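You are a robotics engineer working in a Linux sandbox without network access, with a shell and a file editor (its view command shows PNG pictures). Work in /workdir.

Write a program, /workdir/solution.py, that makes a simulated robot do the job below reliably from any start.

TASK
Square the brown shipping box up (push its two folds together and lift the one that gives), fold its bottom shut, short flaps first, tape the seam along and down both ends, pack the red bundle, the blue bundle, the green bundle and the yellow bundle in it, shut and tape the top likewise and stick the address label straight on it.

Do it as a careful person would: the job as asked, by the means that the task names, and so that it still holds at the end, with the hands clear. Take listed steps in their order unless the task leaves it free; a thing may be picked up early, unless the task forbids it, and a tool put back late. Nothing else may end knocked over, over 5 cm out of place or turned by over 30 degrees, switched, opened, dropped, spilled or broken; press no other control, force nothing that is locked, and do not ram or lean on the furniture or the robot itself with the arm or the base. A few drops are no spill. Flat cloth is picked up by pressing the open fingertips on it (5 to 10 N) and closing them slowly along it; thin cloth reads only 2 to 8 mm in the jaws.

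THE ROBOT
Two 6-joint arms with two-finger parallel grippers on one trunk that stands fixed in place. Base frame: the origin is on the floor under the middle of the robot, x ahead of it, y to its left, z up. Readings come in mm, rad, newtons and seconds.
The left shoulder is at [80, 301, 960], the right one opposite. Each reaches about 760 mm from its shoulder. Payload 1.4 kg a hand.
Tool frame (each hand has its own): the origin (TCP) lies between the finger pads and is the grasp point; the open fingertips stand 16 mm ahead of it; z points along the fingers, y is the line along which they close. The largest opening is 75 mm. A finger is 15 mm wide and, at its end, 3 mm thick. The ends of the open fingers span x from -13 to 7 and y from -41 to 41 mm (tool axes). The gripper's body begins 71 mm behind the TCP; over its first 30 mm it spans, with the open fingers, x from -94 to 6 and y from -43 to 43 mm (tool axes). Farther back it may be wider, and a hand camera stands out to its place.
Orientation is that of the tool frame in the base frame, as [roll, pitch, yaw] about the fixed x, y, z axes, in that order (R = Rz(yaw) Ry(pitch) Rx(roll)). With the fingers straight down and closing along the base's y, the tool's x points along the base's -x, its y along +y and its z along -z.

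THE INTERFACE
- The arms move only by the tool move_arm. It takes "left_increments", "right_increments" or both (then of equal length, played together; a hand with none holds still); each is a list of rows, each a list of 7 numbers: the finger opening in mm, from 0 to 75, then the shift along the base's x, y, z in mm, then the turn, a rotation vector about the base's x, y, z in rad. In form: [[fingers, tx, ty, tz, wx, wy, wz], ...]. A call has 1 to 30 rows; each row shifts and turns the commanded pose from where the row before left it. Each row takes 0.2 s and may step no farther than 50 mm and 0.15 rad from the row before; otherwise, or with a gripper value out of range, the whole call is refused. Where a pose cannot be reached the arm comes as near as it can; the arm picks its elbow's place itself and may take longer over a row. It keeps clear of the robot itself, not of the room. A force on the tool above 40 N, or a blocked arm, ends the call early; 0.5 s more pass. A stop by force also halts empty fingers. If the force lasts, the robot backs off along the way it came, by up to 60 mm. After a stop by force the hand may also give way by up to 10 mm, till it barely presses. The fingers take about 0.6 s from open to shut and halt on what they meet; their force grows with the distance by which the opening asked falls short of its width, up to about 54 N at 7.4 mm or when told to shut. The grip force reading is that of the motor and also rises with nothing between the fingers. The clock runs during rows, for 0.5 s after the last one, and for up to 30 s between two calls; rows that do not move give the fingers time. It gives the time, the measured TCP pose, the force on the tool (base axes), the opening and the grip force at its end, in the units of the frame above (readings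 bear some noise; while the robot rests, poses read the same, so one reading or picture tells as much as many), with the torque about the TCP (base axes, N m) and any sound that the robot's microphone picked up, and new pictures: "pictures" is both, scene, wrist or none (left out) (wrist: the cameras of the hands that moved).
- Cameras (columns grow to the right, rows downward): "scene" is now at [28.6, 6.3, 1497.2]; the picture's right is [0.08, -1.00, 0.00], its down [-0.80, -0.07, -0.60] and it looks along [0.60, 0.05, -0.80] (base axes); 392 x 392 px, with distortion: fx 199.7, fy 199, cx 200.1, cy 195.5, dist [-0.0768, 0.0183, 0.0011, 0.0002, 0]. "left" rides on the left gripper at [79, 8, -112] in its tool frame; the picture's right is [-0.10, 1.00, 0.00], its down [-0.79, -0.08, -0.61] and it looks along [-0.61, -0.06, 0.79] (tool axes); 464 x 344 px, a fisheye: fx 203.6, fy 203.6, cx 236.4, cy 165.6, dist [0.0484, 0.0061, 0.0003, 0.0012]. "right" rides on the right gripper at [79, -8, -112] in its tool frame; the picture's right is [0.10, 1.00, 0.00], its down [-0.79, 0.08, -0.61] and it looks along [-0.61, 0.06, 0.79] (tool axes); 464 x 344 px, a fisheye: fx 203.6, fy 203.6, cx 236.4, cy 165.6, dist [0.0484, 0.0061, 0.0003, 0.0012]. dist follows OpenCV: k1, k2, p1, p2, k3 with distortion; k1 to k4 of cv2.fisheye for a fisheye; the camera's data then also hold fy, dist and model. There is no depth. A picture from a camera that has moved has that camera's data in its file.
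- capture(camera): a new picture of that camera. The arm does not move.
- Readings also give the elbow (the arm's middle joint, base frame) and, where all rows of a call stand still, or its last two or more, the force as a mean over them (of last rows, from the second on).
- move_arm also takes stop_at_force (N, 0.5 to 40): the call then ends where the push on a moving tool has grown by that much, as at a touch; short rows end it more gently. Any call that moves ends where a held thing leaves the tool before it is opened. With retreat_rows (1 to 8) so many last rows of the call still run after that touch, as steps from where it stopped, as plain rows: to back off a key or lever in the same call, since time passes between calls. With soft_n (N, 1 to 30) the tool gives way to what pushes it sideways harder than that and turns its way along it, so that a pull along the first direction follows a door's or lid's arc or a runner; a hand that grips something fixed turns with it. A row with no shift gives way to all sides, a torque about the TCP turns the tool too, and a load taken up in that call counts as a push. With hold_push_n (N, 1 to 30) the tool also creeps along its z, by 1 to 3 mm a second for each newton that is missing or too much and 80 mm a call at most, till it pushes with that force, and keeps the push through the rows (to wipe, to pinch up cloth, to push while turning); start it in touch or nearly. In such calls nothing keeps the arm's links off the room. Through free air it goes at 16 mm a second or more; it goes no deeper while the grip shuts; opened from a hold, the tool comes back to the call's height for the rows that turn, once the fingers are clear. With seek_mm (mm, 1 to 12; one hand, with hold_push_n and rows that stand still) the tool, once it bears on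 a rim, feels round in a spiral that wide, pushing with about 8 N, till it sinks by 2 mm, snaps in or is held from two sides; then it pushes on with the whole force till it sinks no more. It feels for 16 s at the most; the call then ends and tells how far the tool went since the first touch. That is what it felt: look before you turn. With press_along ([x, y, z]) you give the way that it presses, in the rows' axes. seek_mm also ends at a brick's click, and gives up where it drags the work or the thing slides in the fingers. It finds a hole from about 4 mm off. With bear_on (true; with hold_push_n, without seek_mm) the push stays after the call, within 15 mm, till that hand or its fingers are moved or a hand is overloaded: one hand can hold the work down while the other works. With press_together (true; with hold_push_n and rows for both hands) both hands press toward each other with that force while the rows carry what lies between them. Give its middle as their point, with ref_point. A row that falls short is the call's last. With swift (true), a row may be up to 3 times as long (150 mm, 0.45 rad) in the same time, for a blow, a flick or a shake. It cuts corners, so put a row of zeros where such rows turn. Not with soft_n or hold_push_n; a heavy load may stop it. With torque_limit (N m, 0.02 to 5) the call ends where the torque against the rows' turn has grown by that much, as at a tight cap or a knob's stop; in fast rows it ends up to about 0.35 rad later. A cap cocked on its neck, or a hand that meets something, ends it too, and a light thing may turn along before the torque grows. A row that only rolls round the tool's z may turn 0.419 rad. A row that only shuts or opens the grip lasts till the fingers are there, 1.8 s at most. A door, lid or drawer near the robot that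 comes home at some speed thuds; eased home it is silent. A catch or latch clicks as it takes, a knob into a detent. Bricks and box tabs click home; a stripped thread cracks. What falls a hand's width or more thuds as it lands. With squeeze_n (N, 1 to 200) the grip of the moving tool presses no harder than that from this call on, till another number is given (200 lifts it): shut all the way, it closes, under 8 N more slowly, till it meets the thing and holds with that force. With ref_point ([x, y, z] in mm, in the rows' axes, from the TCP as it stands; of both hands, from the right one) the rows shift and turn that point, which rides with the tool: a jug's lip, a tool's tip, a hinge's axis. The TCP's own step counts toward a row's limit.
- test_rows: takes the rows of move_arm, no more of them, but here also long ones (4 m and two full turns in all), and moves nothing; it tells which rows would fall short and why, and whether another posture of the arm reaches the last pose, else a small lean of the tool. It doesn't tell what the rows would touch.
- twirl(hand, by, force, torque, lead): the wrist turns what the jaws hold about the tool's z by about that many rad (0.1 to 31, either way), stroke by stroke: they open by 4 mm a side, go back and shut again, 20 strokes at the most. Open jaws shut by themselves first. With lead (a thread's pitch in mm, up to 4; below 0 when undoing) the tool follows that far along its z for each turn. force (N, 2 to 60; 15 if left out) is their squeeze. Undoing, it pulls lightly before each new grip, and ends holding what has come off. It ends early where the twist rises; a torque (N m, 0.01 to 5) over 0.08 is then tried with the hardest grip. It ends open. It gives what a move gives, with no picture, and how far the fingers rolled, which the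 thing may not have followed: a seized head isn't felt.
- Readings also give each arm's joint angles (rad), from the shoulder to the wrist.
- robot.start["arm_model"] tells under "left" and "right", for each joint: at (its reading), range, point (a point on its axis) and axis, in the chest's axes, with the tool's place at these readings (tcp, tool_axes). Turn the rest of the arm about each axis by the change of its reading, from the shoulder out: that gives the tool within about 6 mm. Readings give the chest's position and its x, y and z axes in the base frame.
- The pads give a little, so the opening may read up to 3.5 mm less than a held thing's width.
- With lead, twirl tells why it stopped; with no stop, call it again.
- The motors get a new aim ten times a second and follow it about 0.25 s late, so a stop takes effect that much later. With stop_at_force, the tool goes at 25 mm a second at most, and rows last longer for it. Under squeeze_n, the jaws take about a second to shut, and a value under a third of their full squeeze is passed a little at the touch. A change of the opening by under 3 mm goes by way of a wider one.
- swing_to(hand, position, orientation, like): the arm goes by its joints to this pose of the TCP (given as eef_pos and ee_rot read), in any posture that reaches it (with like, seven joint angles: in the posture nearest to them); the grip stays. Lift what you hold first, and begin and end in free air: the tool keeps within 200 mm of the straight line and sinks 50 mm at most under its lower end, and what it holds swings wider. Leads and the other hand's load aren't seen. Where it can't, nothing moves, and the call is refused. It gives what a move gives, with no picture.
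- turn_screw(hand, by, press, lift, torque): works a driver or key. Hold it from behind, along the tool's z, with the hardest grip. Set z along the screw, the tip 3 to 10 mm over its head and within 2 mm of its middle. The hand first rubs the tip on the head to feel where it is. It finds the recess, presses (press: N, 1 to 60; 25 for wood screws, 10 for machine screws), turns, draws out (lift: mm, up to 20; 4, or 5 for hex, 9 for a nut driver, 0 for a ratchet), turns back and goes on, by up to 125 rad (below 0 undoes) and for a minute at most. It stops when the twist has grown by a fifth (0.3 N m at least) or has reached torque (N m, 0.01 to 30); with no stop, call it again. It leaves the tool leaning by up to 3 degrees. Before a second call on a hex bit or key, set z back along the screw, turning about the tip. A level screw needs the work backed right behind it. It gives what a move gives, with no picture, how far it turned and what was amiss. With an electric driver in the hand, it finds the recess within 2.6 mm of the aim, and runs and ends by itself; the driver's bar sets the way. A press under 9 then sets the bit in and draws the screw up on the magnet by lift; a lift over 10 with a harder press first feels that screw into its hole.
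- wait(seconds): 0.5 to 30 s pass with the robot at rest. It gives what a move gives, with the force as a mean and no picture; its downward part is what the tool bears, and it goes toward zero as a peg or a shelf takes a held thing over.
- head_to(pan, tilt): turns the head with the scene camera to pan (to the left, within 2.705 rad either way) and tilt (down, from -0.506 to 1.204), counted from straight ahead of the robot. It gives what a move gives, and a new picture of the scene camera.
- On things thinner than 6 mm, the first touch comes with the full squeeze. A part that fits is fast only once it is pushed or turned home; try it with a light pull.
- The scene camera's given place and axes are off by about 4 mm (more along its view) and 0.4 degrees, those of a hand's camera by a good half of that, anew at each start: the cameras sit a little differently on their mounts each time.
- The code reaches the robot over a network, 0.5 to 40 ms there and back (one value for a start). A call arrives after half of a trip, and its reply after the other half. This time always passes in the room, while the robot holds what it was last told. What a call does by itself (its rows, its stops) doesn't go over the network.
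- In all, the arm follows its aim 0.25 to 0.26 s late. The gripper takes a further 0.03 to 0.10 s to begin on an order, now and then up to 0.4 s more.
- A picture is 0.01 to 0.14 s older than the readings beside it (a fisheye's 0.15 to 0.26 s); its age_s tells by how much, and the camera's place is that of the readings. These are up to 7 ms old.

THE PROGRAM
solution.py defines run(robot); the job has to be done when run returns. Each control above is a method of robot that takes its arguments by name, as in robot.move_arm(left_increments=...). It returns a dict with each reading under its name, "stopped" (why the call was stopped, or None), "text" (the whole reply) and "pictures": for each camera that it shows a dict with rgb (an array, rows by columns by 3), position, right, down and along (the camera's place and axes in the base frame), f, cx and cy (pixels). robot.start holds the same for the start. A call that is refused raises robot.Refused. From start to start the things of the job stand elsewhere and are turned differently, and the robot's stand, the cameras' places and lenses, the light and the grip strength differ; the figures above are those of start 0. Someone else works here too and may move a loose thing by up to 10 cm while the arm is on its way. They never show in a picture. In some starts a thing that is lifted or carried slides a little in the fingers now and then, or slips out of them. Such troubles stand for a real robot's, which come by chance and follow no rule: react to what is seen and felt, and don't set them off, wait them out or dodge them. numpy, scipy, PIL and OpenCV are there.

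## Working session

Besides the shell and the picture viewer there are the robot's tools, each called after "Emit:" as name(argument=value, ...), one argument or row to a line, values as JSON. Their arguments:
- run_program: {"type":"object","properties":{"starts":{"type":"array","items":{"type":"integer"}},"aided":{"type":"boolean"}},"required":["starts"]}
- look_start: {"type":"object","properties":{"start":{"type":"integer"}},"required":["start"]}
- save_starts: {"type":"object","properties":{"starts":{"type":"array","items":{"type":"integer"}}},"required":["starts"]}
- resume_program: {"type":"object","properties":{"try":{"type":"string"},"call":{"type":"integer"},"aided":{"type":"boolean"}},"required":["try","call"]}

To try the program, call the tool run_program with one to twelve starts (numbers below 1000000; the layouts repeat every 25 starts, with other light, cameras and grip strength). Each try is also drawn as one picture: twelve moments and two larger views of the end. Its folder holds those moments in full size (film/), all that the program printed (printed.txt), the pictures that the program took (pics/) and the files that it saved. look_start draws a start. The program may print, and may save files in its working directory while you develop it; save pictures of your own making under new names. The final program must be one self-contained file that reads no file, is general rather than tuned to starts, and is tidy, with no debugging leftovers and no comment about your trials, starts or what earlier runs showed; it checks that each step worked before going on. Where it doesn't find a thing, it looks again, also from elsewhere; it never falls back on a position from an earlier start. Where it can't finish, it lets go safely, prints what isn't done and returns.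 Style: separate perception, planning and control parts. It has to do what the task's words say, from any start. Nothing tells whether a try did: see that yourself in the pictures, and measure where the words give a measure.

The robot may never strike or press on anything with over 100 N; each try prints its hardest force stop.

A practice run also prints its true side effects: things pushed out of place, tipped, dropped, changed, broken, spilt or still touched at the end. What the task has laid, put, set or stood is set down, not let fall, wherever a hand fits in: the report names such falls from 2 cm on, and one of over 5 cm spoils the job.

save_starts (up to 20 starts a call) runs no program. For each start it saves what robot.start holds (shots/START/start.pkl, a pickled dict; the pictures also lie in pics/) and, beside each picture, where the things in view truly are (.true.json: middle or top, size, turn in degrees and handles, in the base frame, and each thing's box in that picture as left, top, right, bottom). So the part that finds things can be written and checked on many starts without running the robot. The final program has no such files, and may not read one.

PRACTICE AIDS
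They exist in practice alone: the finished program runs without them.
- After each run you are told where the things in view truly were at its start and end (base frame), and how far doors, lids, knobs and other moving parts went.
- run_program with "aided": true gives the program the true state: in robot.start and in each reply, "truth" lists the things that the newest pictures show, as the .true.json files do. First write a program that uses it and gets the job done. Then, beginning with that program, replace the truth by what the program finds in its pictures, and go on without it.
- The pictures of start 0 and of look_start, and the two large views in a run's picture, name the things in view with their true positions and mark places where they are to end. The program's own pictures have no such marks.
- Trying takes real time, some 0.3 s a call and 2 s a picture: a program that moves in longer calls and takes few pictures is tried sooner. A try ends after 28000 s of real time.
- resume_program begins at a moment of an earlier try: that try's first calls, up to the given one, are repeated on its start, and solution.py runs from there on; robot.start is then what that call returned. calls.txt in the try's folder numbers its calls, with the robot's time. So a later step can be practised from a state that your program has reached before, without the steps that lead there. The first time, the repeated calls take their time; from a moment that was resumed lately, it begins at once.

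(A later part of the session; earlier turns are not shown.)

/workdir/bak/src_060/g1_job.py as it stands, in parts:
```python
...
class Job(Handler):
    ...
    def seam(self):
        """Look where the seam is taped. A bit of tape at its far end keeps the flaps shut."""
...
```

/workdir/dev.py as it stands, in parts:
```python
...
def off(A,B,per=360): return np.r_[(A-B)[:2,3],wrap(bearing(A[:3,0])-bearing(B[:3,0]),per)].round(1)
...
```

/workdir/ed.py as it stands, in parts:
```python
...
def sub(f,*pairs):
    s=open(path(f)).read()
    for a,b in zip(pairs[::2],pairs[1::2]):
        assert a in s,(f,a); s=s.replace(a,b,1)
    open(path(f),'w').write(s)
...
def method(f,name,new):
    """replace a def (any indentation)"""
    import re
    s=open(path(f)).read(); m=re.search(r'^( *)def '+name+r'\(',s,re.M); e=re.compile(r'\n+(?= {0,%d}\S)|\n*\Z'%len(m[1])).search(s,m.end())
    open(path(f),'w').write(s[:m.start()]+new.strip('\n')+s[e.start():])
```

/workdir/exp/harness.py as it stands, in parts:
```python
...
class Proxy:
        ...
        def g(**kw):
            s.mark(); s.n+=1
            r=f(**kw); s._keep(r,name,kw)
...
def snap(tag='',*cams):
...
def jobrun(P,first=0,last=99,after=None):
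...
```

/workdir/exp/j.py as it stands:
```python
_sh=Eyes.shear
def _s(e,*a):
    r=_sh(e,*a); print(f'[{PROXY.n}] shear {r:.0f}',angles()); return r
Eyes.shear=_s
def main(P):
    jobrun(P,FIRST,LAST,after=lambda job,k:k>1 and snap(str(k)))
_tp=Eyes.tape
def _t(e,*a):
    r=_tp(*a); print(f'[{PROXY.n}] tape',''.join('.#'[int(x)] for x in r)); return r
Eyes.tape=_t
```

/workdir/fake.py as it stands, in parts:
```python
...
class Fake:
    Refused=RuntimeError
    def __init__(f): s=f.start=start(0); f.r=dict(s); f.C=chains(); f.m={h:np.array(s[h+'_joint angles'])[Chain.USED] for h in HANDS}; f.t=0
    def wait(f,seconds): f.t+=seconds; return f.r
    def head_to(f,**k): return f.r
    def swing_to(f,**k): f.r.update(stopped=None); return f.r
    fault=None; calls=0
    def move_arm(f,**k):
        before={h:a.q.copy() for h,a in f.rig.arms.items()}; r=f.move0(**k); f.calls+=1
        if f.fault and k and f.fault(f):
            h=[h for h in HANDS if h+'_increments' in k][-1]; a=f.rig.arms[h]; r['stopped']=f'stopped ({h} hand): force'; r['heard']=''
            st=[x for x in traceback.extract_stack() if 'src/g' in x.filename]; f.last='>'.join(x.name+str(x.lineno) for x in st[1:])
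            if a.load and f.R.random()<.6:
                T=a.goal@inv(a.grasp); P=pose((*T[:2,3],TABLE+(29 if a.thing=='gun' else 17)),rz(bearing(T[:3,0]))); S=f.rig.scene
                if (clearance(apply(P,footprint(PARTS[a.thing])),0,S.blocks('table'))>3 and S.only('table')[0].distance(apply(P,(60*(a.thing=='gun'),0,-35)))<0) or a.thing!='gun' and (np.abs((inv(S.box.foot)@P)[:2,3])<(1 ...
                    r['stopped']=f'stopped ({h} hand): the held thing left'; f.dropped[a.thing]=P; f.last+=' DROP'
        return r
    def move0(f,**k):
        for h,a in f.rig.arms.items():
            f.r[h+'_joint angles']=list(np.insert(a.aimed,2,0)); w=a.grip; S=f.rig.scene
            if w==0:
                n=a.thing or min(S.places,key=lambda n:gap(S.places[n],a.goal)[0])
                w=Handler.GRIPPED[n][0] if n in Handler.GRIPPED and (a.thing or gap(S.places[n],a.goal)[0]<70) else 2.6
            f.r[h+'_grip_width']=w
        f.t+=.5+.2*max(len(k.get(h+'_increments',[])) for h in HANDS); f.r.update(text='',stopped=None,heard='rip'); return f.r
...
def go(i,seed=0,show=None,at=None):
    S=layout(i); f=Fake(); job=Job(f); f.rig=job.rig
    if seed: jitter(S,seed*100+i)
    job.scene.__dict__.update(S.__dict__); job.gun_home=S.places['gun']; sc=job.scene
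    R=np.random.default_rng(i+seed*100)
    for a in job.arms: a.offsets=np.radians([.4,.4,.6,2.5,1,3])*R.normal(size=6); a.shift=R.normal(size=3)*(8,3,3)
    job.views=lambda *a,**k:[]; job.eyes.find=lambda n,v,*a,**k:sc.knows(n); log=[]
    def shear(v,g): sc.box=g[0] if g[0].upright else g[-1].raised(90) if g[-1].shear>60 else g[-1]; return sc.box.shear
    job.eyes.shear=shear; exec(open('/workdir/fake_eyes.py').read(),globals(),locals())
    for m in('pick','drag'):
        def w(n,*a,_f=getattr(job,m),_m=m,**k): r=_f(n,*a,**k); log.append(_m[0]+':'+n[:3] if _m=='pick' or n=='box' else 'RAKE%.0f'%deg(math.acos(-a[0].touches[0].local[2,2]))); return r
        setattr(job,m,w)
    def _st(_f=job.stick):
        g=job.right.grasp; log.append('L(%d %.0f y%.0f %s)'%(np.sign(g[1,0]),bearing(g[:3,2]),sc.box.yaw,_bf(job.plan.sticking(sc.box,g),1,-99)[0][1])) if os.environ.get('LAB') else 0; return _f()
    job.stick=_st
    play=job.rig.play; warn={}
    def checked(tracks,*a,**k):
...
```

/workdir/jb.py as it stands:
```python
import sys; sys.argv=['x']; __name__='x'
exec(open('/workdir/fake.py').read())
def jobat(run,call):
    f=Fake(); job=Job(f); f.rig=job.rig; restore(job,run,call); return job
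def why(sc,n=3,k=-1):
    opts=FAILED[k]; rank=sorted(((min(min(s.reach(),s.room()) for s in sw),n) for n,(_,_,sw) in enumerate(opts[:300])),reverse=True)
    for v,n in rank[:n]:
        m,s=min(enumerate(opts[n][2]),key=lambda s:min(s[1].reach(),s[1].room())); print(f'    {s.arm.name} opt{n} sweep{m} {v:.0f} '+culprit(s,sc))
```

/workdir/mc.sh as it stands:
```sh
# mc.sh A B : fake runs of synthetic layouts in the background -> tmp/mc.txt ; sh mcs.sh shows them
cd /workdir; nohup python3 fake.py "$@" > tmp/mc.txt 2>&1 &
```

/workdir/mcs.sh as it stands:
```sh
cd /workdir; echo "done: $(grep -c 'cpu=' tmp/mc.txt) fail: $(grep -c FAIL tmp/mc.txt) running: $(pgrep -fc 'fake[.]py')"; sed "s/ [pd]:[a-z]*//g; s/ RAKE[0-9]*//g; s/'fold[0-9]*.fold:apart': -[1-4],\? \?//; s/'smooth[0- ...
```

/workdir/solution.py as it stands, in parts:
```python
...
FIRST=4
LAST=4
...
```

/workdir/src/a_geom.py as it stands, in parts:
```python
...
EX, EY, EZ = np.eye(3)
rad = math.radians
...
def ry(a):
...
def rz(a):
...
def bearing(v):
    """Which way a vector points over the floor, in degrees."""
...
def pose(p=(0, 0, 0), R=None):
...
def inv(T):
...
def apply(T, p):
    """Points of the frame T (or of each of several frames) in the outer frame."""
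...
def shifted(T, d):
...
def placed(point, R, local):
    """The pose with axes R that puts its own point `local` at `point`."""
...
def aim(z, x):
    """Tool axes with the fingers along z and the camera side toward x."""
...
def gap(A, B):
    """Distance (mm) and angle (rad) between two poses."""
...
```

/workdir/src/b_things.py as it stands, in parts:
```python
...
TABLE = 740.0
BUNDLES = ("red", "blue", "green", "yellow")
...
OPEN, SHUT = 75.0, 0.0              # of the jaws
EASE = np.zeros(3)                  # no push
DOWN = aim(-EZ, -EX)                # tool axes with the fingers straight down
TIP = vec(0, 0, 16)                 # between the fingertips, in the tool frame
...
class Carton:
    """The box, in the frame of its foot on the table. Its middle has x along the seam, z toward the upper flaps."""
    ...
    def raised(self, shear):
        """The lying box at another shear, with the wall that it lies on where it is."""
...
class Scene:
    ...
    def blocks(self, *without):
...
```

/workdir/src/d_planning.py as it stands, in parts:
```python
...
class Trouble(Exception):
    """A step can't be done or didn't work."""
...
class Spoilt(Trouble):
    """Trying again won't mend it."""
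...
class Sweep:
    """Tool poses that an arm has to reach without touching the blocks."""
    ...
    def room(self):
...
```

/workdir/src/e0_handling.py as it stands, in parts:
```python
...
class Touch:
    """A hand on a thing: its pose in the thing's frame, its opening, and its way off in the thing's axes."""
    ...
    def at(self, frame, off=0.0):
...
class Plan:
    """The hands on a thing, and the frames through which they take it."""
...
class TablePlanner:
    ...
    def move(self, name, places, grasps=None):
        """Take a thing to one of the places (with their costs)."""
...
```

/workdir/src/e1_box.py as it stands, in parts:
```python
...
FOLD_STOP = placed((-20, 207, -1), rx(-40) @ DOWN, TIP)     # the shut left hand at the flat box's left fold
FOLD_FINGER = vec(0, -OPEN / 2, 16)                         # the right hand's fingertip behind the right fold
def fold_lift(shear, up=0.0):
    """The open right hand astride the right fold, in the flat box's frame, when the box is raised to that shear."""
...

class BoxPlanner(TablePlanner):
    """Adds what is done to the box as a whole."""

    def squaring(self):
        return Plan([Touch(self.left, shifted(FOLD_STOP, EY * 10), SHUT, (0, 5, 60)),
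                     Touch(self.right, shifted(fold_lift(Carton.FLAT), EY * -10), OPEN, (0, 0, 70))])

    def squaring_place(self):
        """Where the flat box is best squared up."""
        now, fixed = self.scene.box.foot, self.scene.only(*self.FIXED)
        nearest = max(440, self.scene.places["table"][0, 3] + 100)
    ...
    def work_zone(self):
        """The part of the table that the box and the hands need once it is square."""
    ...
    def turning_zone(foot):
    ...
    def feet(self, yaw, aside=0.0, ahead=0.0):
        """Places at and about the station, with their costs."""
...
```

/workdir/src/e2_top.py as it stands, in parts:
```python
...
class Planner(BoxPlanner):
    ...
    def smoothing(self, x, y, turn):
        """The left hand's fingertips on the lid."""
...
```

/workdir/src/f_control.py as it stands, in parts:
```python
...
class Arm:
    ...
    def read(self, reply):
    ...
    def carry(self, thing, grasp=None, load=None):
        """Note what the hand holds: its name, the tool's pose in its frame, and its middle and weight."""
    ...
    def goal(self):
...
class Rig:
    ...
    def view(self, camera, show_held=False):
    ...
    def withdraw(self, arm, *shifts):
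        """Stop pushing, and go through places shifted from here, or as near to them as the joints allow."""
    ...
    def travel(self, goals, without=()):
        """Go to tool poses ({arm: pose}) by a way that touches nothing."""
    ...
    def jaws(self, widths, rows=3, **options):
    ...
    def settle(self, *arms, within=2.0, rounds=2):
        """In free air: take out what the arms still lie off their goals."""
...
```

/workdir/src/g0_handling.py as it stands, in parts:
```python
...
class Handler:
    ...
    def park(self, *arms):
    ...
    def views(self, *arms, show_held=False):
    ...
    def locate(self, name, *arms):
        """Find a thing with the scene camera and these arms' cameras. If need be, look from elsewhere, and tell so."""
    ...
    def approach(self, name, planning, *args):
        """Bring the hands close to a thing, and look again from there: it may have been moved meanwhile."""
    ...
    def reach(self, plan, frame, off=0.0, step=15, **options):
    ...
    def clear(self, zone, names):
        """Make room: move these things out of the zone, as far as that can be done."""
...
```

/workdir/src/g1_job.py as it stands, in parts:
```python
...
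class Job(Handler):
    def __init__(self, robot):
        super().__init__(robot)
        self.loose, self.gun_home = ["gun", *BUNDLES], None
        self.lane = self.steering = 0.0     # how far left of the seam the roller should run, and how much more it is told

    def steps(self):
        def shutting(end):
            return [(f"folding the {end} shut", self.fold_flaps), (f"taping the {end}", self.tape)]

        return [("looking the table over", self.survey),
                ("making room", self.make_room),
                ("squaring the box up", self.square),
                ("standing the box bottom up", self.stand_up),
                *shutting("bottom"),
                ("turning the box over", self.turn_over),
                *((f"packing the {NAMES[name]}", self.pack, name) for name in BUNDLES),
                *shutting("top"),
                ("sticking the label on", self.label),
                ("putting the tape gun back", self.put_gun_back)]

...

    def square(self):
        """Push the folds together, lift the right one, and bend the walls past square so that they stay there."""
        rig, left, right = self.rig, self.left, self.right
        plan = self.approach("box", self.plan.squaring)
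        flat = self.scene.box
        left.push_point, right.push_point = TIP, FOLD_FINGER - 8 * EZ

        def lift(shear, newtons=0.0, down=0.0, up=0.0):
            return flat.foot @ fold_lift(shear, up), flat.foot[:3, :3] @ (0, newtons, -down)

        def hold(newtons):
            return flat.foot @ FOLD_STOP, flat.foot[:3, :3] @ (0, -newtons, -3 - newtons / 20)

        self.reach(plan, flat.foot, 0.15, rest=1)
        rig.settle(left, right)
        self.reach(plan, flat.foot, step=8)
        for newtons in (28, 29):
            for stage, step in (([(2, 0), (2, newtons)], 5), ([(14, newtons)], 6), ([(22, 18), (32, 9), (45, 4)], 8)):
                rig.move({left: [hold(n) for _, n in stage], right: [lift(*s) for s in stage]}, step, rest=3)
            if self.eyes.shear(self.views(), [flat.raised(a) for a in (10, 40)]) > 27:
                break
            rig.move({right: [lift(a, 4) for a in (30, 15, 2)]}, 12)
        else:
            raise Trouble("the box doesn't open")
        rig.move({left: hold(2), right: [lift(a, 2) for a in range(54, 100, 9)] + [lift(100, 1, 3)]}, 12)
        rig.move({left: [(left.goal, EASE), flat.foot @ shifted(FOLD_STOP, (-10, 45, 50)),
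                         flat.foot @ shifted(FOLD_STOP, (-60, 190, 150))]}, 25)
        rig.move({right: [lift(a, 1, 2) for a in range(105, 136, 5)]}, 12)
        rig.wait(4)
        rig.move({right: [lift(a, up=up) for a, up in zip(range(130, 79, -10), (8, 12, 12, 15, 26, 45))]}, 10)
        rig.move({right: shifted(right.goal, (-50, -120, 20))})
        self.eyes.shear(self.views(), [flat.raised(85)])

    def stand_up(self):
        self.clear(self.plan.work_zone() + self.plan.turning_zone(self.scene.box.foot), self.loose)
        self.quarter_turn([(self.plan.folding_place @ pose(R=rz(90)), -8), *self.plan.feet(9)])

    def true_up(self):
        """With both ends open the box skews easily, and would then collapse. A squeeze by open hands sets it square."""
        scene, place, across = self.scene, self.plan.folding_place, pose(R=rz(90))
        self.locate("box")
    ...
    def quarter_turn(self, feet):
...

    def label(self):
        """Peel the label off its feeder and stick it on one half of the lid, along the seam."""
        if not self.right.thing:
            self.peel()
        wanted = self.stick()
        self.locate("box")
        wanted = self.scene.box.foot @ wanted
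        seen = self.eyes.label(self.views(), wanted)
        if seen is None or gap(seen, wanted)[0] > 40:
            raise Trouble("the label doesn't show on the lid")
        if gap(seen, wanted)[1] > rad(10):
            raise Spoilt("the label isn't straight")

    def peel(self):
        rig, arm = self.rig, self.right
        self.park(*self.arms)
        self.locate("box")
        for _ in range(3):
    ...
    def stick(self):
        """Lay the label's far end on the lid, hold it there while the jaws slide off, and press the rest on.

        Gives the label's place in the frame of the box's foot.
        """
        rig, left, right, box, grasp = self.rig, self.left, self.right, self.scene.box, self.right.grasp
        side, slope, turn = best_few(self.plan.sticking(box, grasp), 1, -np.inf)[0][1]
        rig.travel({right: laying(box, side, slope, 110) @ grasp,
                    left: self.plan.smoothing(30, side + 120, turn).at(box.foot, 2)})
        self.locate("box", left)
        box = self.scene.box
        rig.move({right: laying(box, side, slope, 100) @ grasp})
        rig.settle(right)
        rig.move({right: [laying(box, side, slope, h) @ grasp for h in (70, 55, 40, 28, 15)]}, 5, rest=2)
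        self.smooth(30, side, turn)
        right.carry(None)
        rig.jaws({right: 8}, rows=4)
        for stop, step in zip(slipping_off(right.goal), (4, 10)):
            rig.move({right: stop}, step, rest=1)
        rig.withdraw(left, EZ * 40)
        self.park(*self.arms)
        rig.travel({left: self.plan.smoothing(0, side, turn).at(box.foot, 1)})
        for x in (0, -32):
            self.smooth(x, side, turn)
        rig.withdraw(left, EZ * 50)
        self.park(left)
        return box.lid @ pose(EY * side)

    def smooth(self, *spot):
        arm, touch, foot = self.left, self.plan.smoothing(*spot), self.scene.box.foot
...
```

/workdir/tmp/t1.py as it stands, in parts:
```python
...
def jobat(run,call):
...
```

```bash
cd /workdir && cat > tmp/e.py <<'E'
exec(open('/workdir/ed.py').read())
method('e1','squaring','''
    def squaring(self):
        box = self.scene.box
        flat = inv(box.foot) @ box.raised(Carton.FLAT).foot
        return Plan([Touch(self.left, flat @ shifted(FOLD_STOP, EY * 10), SHUT, (0, 5, 60)),
                     Touch(self.right, flat @ shifted(fold_lift(box.shear), EY * -10), OPEN, (0, 0, 70))])
''')
method('g1','square','''
    def square(self):
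        """Push the folds together, lift the right one, and bend the walls past square so that they stay there."""
        if self.scene.box.shear > Carton.FLAT and self.is_square():
            return
        plan = self.approach("box", self.plan.squaring)
        box, flat = self.scene.box, self.scene.box.raised(Carton.FLAT)
        self.left.push_point, self.right.push_point = TIP, FOLD_FINGER - 8 * EZ
        self.reach(plan, box.foot, 0.15, rest=1)
        self.rig.settle(*self.arms)
        self.reach(plan, box.foot, step=8)
        if box.shear < 27:
            self.open_folds(flat)
        self.overbend(flat)
        if not self.is_square():
            raise Trouble("the box doesn't stay square")

    def is_square(self):
        return self.eyes.shear(self.views(), [self.scene.box.raised(angle) for angle in (85, 50, 15)]) > 72

    def open_folds(self, flat):
        for newtons in (28, 29):
            stages = [(2, 0), (2, newtons)], [(14, newtons)], [(22, 18), (32, 9), (45, 4)]      # shear, push
            for stage, step in zip(stages, (5, 6, 8)):
                self.rig.move({self.left: [bracing(flat, n) for _, n in stage],
                               self.right: [lifting(flat, *stop) for stop in stage]}, step, rest=3)
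            if self.eyes.shear(self.views(), [flat.raised(angle) for angle in (10, 40)]) > 27:
                return
            self.rig.move({self.right: [lifting(flat, angle, 4) for angle in (30, 15, 2)]}, 12)
        self.scene.box = flat
        raise Trouble("the box doesn't open")

    def overbend(self, flat):
        rig, left, right = self.rig, self.left, self.right
        rising = [lifting(flat, angle, 2) for angle in range(54, 100, 9) if angle > self.scene.box.shear]
        rig.move({left: bracing(flat, 2), right: [*rising, lifting(flat, 100, 1, 3)]}, 12)
        rig.move({left: [(left.goal, EASE), flat.foot @ shifted(FOLD_STOP, (-10, 45, 50)),
                         flat.foot @ shifted(FOLD_STOP, (-60, 190, 150))]}, 25)
        rig.move({right: [lifting(flat, angle, 1, 2) for angle in range(105, 136, 5)]}, 12)
        rig.wait(4)
        easing_off = zip(range(130, 79, -10), (8, 12, 12, 15, 26, 45))
        rig.move({right: [lifting(flat, angle, up=up) for angle, up in easing_off]}, 10)
        rig.move({right: shifted(right.goal, (-50, -120, 20))})
''')
sub('e1','''class BoxPlanner''','''def lifting(flat, shear, newtons=0.0, down=0.0, up=0.0):
    """The right hand's pose and push at the fold of a box that lay flat there."""
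    return flat.foot @ fold_lift(shear, up), flat.foot[:3, :3] @ (0, newtons, -down)


def bracing(flat, newtons):
    """The left hand's pose and push against it."""
    return flat.foot @ FOLD_STOP, flat.foot[:3, :3] @ (0, -newtons, -3 - newtons / 20)


class BoxPlanner''')
method('g1','stand_up','''
    def stand_up(self):
        if not self.scene.box.upright:
            self.clear(self.plan.work_zone() + self.plan.turning_zone(self.scene.box.foot), self.loose)
            self.quarter_turn([(self.plan.folding_place @ pose(R=rz(90)), -8), *self.plan.feet(9)])
''')
method('g1','label','''
    def label(self):
        """Peel the label off its feeder and stick it on one half of the lid, along the seam."""
        if not self.label_spot:
            if not self.right.thing:
                self.peel()
            self.stick()
        self.press_label(*self.label_spot)
        self.locate("box")
        wanted = self.scene.box.foot @ self.scene.box.lid @ pose(EY * self.label_spot[0])
        seen = self.eyes.label(self.views(), wanted)
        if seen is None or gap(seen, wanted)[0] > 40:
            self.label_spot = None
            raise Trouble("the label doesn't show on the lid")
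        if gap(seen, wanted)[1] > rad(10):
            raise Spoilt("the label isn't straight")
''')
sub('g1','''        """Lay the label's far end on the lid, hold it there while the jaws slide off, and press the rest on.

        Gives the label's place in the frame of the box's foot.
        """
''','''        """Lay the label's far end on the lid, and hold it there while the jaws slide off."""
''','''        right.carry(None)
        rig.jaws({right: 8}''','''        right.carry(None)
        self.label_spot = side, turn
        rig.jaws({right: 8}''','''        rig.withdraw(left, EZ * 40)
        self.park(*self.arms)
        rig.travel({left: self.plan.smoothing(0, side, turn).at(box.foot, 1)})
        for x in (0, -32):
            self.smooth(x, side, turn)
        rig.withdraw(left, EZ * 50)
        self.park(left)
        return box.lid @ pose(EY * side)
''','''        rig.withdraw(left, EZ * 40)

    def press_label(self, side, turn):
        self.park(*self.arms)
        self.rig.travel({self.left: self.plan.smoothing(0, side, turn).at(self.scene.box.foot, 1)})
        for x in (0, -32):
            self.smooth(x, side, turn)
        self.rig.withdraw(self.left, EZ * 50)
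        self.park(self.left)
''','''        self.loose, self.gun_home = ["gun", *BUNDLES], None
''','''        self.loose, self.gun_home, self.label_spot = ["gun", *BUNDLES], None, None
''')
open('/workdir/fake_eyes.py','a').write('''def _rel(arm,w,_f=job.release,f=f):
    n=arm.thing; T=arm.goal@inv(arm.grasp); f.dropped[n]=pose((*T[:2,3],TABLE+(29 if n=='gun' else 17)),rz(bearing(T[:3,0]))); _f(arm,w); del f.dropped[n]
job.release=_rel
''')
sub('./fake.py',"g[-1].raised(90) if g[-1].shear>60 else g[-1]","g[0].raised(f.shear) if g[0].shear>60 else g[-1]","fault=None; calls=0","fault=None; calls=0; shear=42")
open('/workdir/fake_eyes.py','a').write('''def _wait(s,_f=job.rig.wait,f=f):
    f.shear=90 if s==4 else f.shear; _f(s)
job.rig.wait=_wait
''')
E
python3 tmp/e.py;  INJECT=1 sh mc.sh $(seq 0 14) $(seq 120 135)
cat >> exp/j.py <<'E'
def inspect(job):
    box=job.scene.box; target=apply(box.foot,(-124,0,52))
    for back,up,roll in product((110,90),(90,130),(90,0,-90,45)):
        eye=apply(box.foot,(-124-back,15,52+up)); T=placed(eye, aim(target-eye,-EZ)@rz(roll)@ry(18),(79,0,-112))
        s=Sweep(job.left,[T],job.left.width,job.scene.blocks())
        if min(s.reach(),s.room())>8:
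            with suppress(NoRoom):
                job.rig.travel({job.left:T}); job.rig.view('left'); PROXY.log[-1]['tag']='wall'; job.park(job.left); return print('inspected',back,up,roll)
def main(P):
    job=jobrun(P,FIRST,LAST,after=lambda job,k:k>1 and snap(str(k)))
    if LAST>14: inspect(job)
E
cat jb.py > tmp/t1.py; cat >> tmp/t1.py <<'E'
job=jobat('061_start38',613); box=job.scene.box
for x,z,pitch,turn in product((-170,-190,-210),(60,100,130),(0,15,30),(0,-30)):
    T=box.foot@pose((x,0,z),rz(turn)@ry(-pitch)@DOWN); s=Sweep(job.left,[T],75,job.scene.blocks())
    if min(s.reach(),s.room())>15: print(x,z,pitch,turn,end=' | ')
E
python3 tmp/t1.py
```

```text
-170 100 15 0 | -170 100 30 0 | -170 130 0 0 | -170 130 0 -30 | -170 130 15 0 | -170 130 15 -30 | -170 130 30 0 | -170 130 30 -30 | -190 100 0 0 | -190 100 15 0 | -190 100 15 -30 | -190 100 30 0 | -190 100 30 -30 | -190 130 0 0 | -190 130 0 -30 | -190 130 15 0 | -190 130 15 -30 | -190 130 30 0 | -190 130 30 -30 | -210 100 0 0 | -210 100 0 -30 | -210 100 15 0 | -210 100 15 -30 | -210 100 30 0 | -210 130 0 0 | -210 130 0 -30 | -210 130 15 0 | -210 130 15 -30 | -210 130 30 0 | -210 130 30 -30 | 
```

```bash
cd /workdir && ls && sh mcs.sh | grep -v "robot stopped" | tail -80; ps aux | grep -c "fake\|fk"
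```

```text
bak
brief.py
dev.py
dry.py
ed.py
exp
fake.py
fake_eyes.py
fit.py
fk.sh
fkall.sh
flapsat.py
jb.py
jerr.py
lab.py
lagq.py
lane.py
legs.py
lid.py
mc.sh
mcs.sh
mk.py
old
out.sh
outs.sh
p_.py
part.sh
percept.py
percept2.py
pics
relayout.py
runs
seen.py
shots
show.py
solution.py
src
stance.py
start0
tmp
trace.py
zoom.py
done: 0 fail: 0 running: 3
4
```

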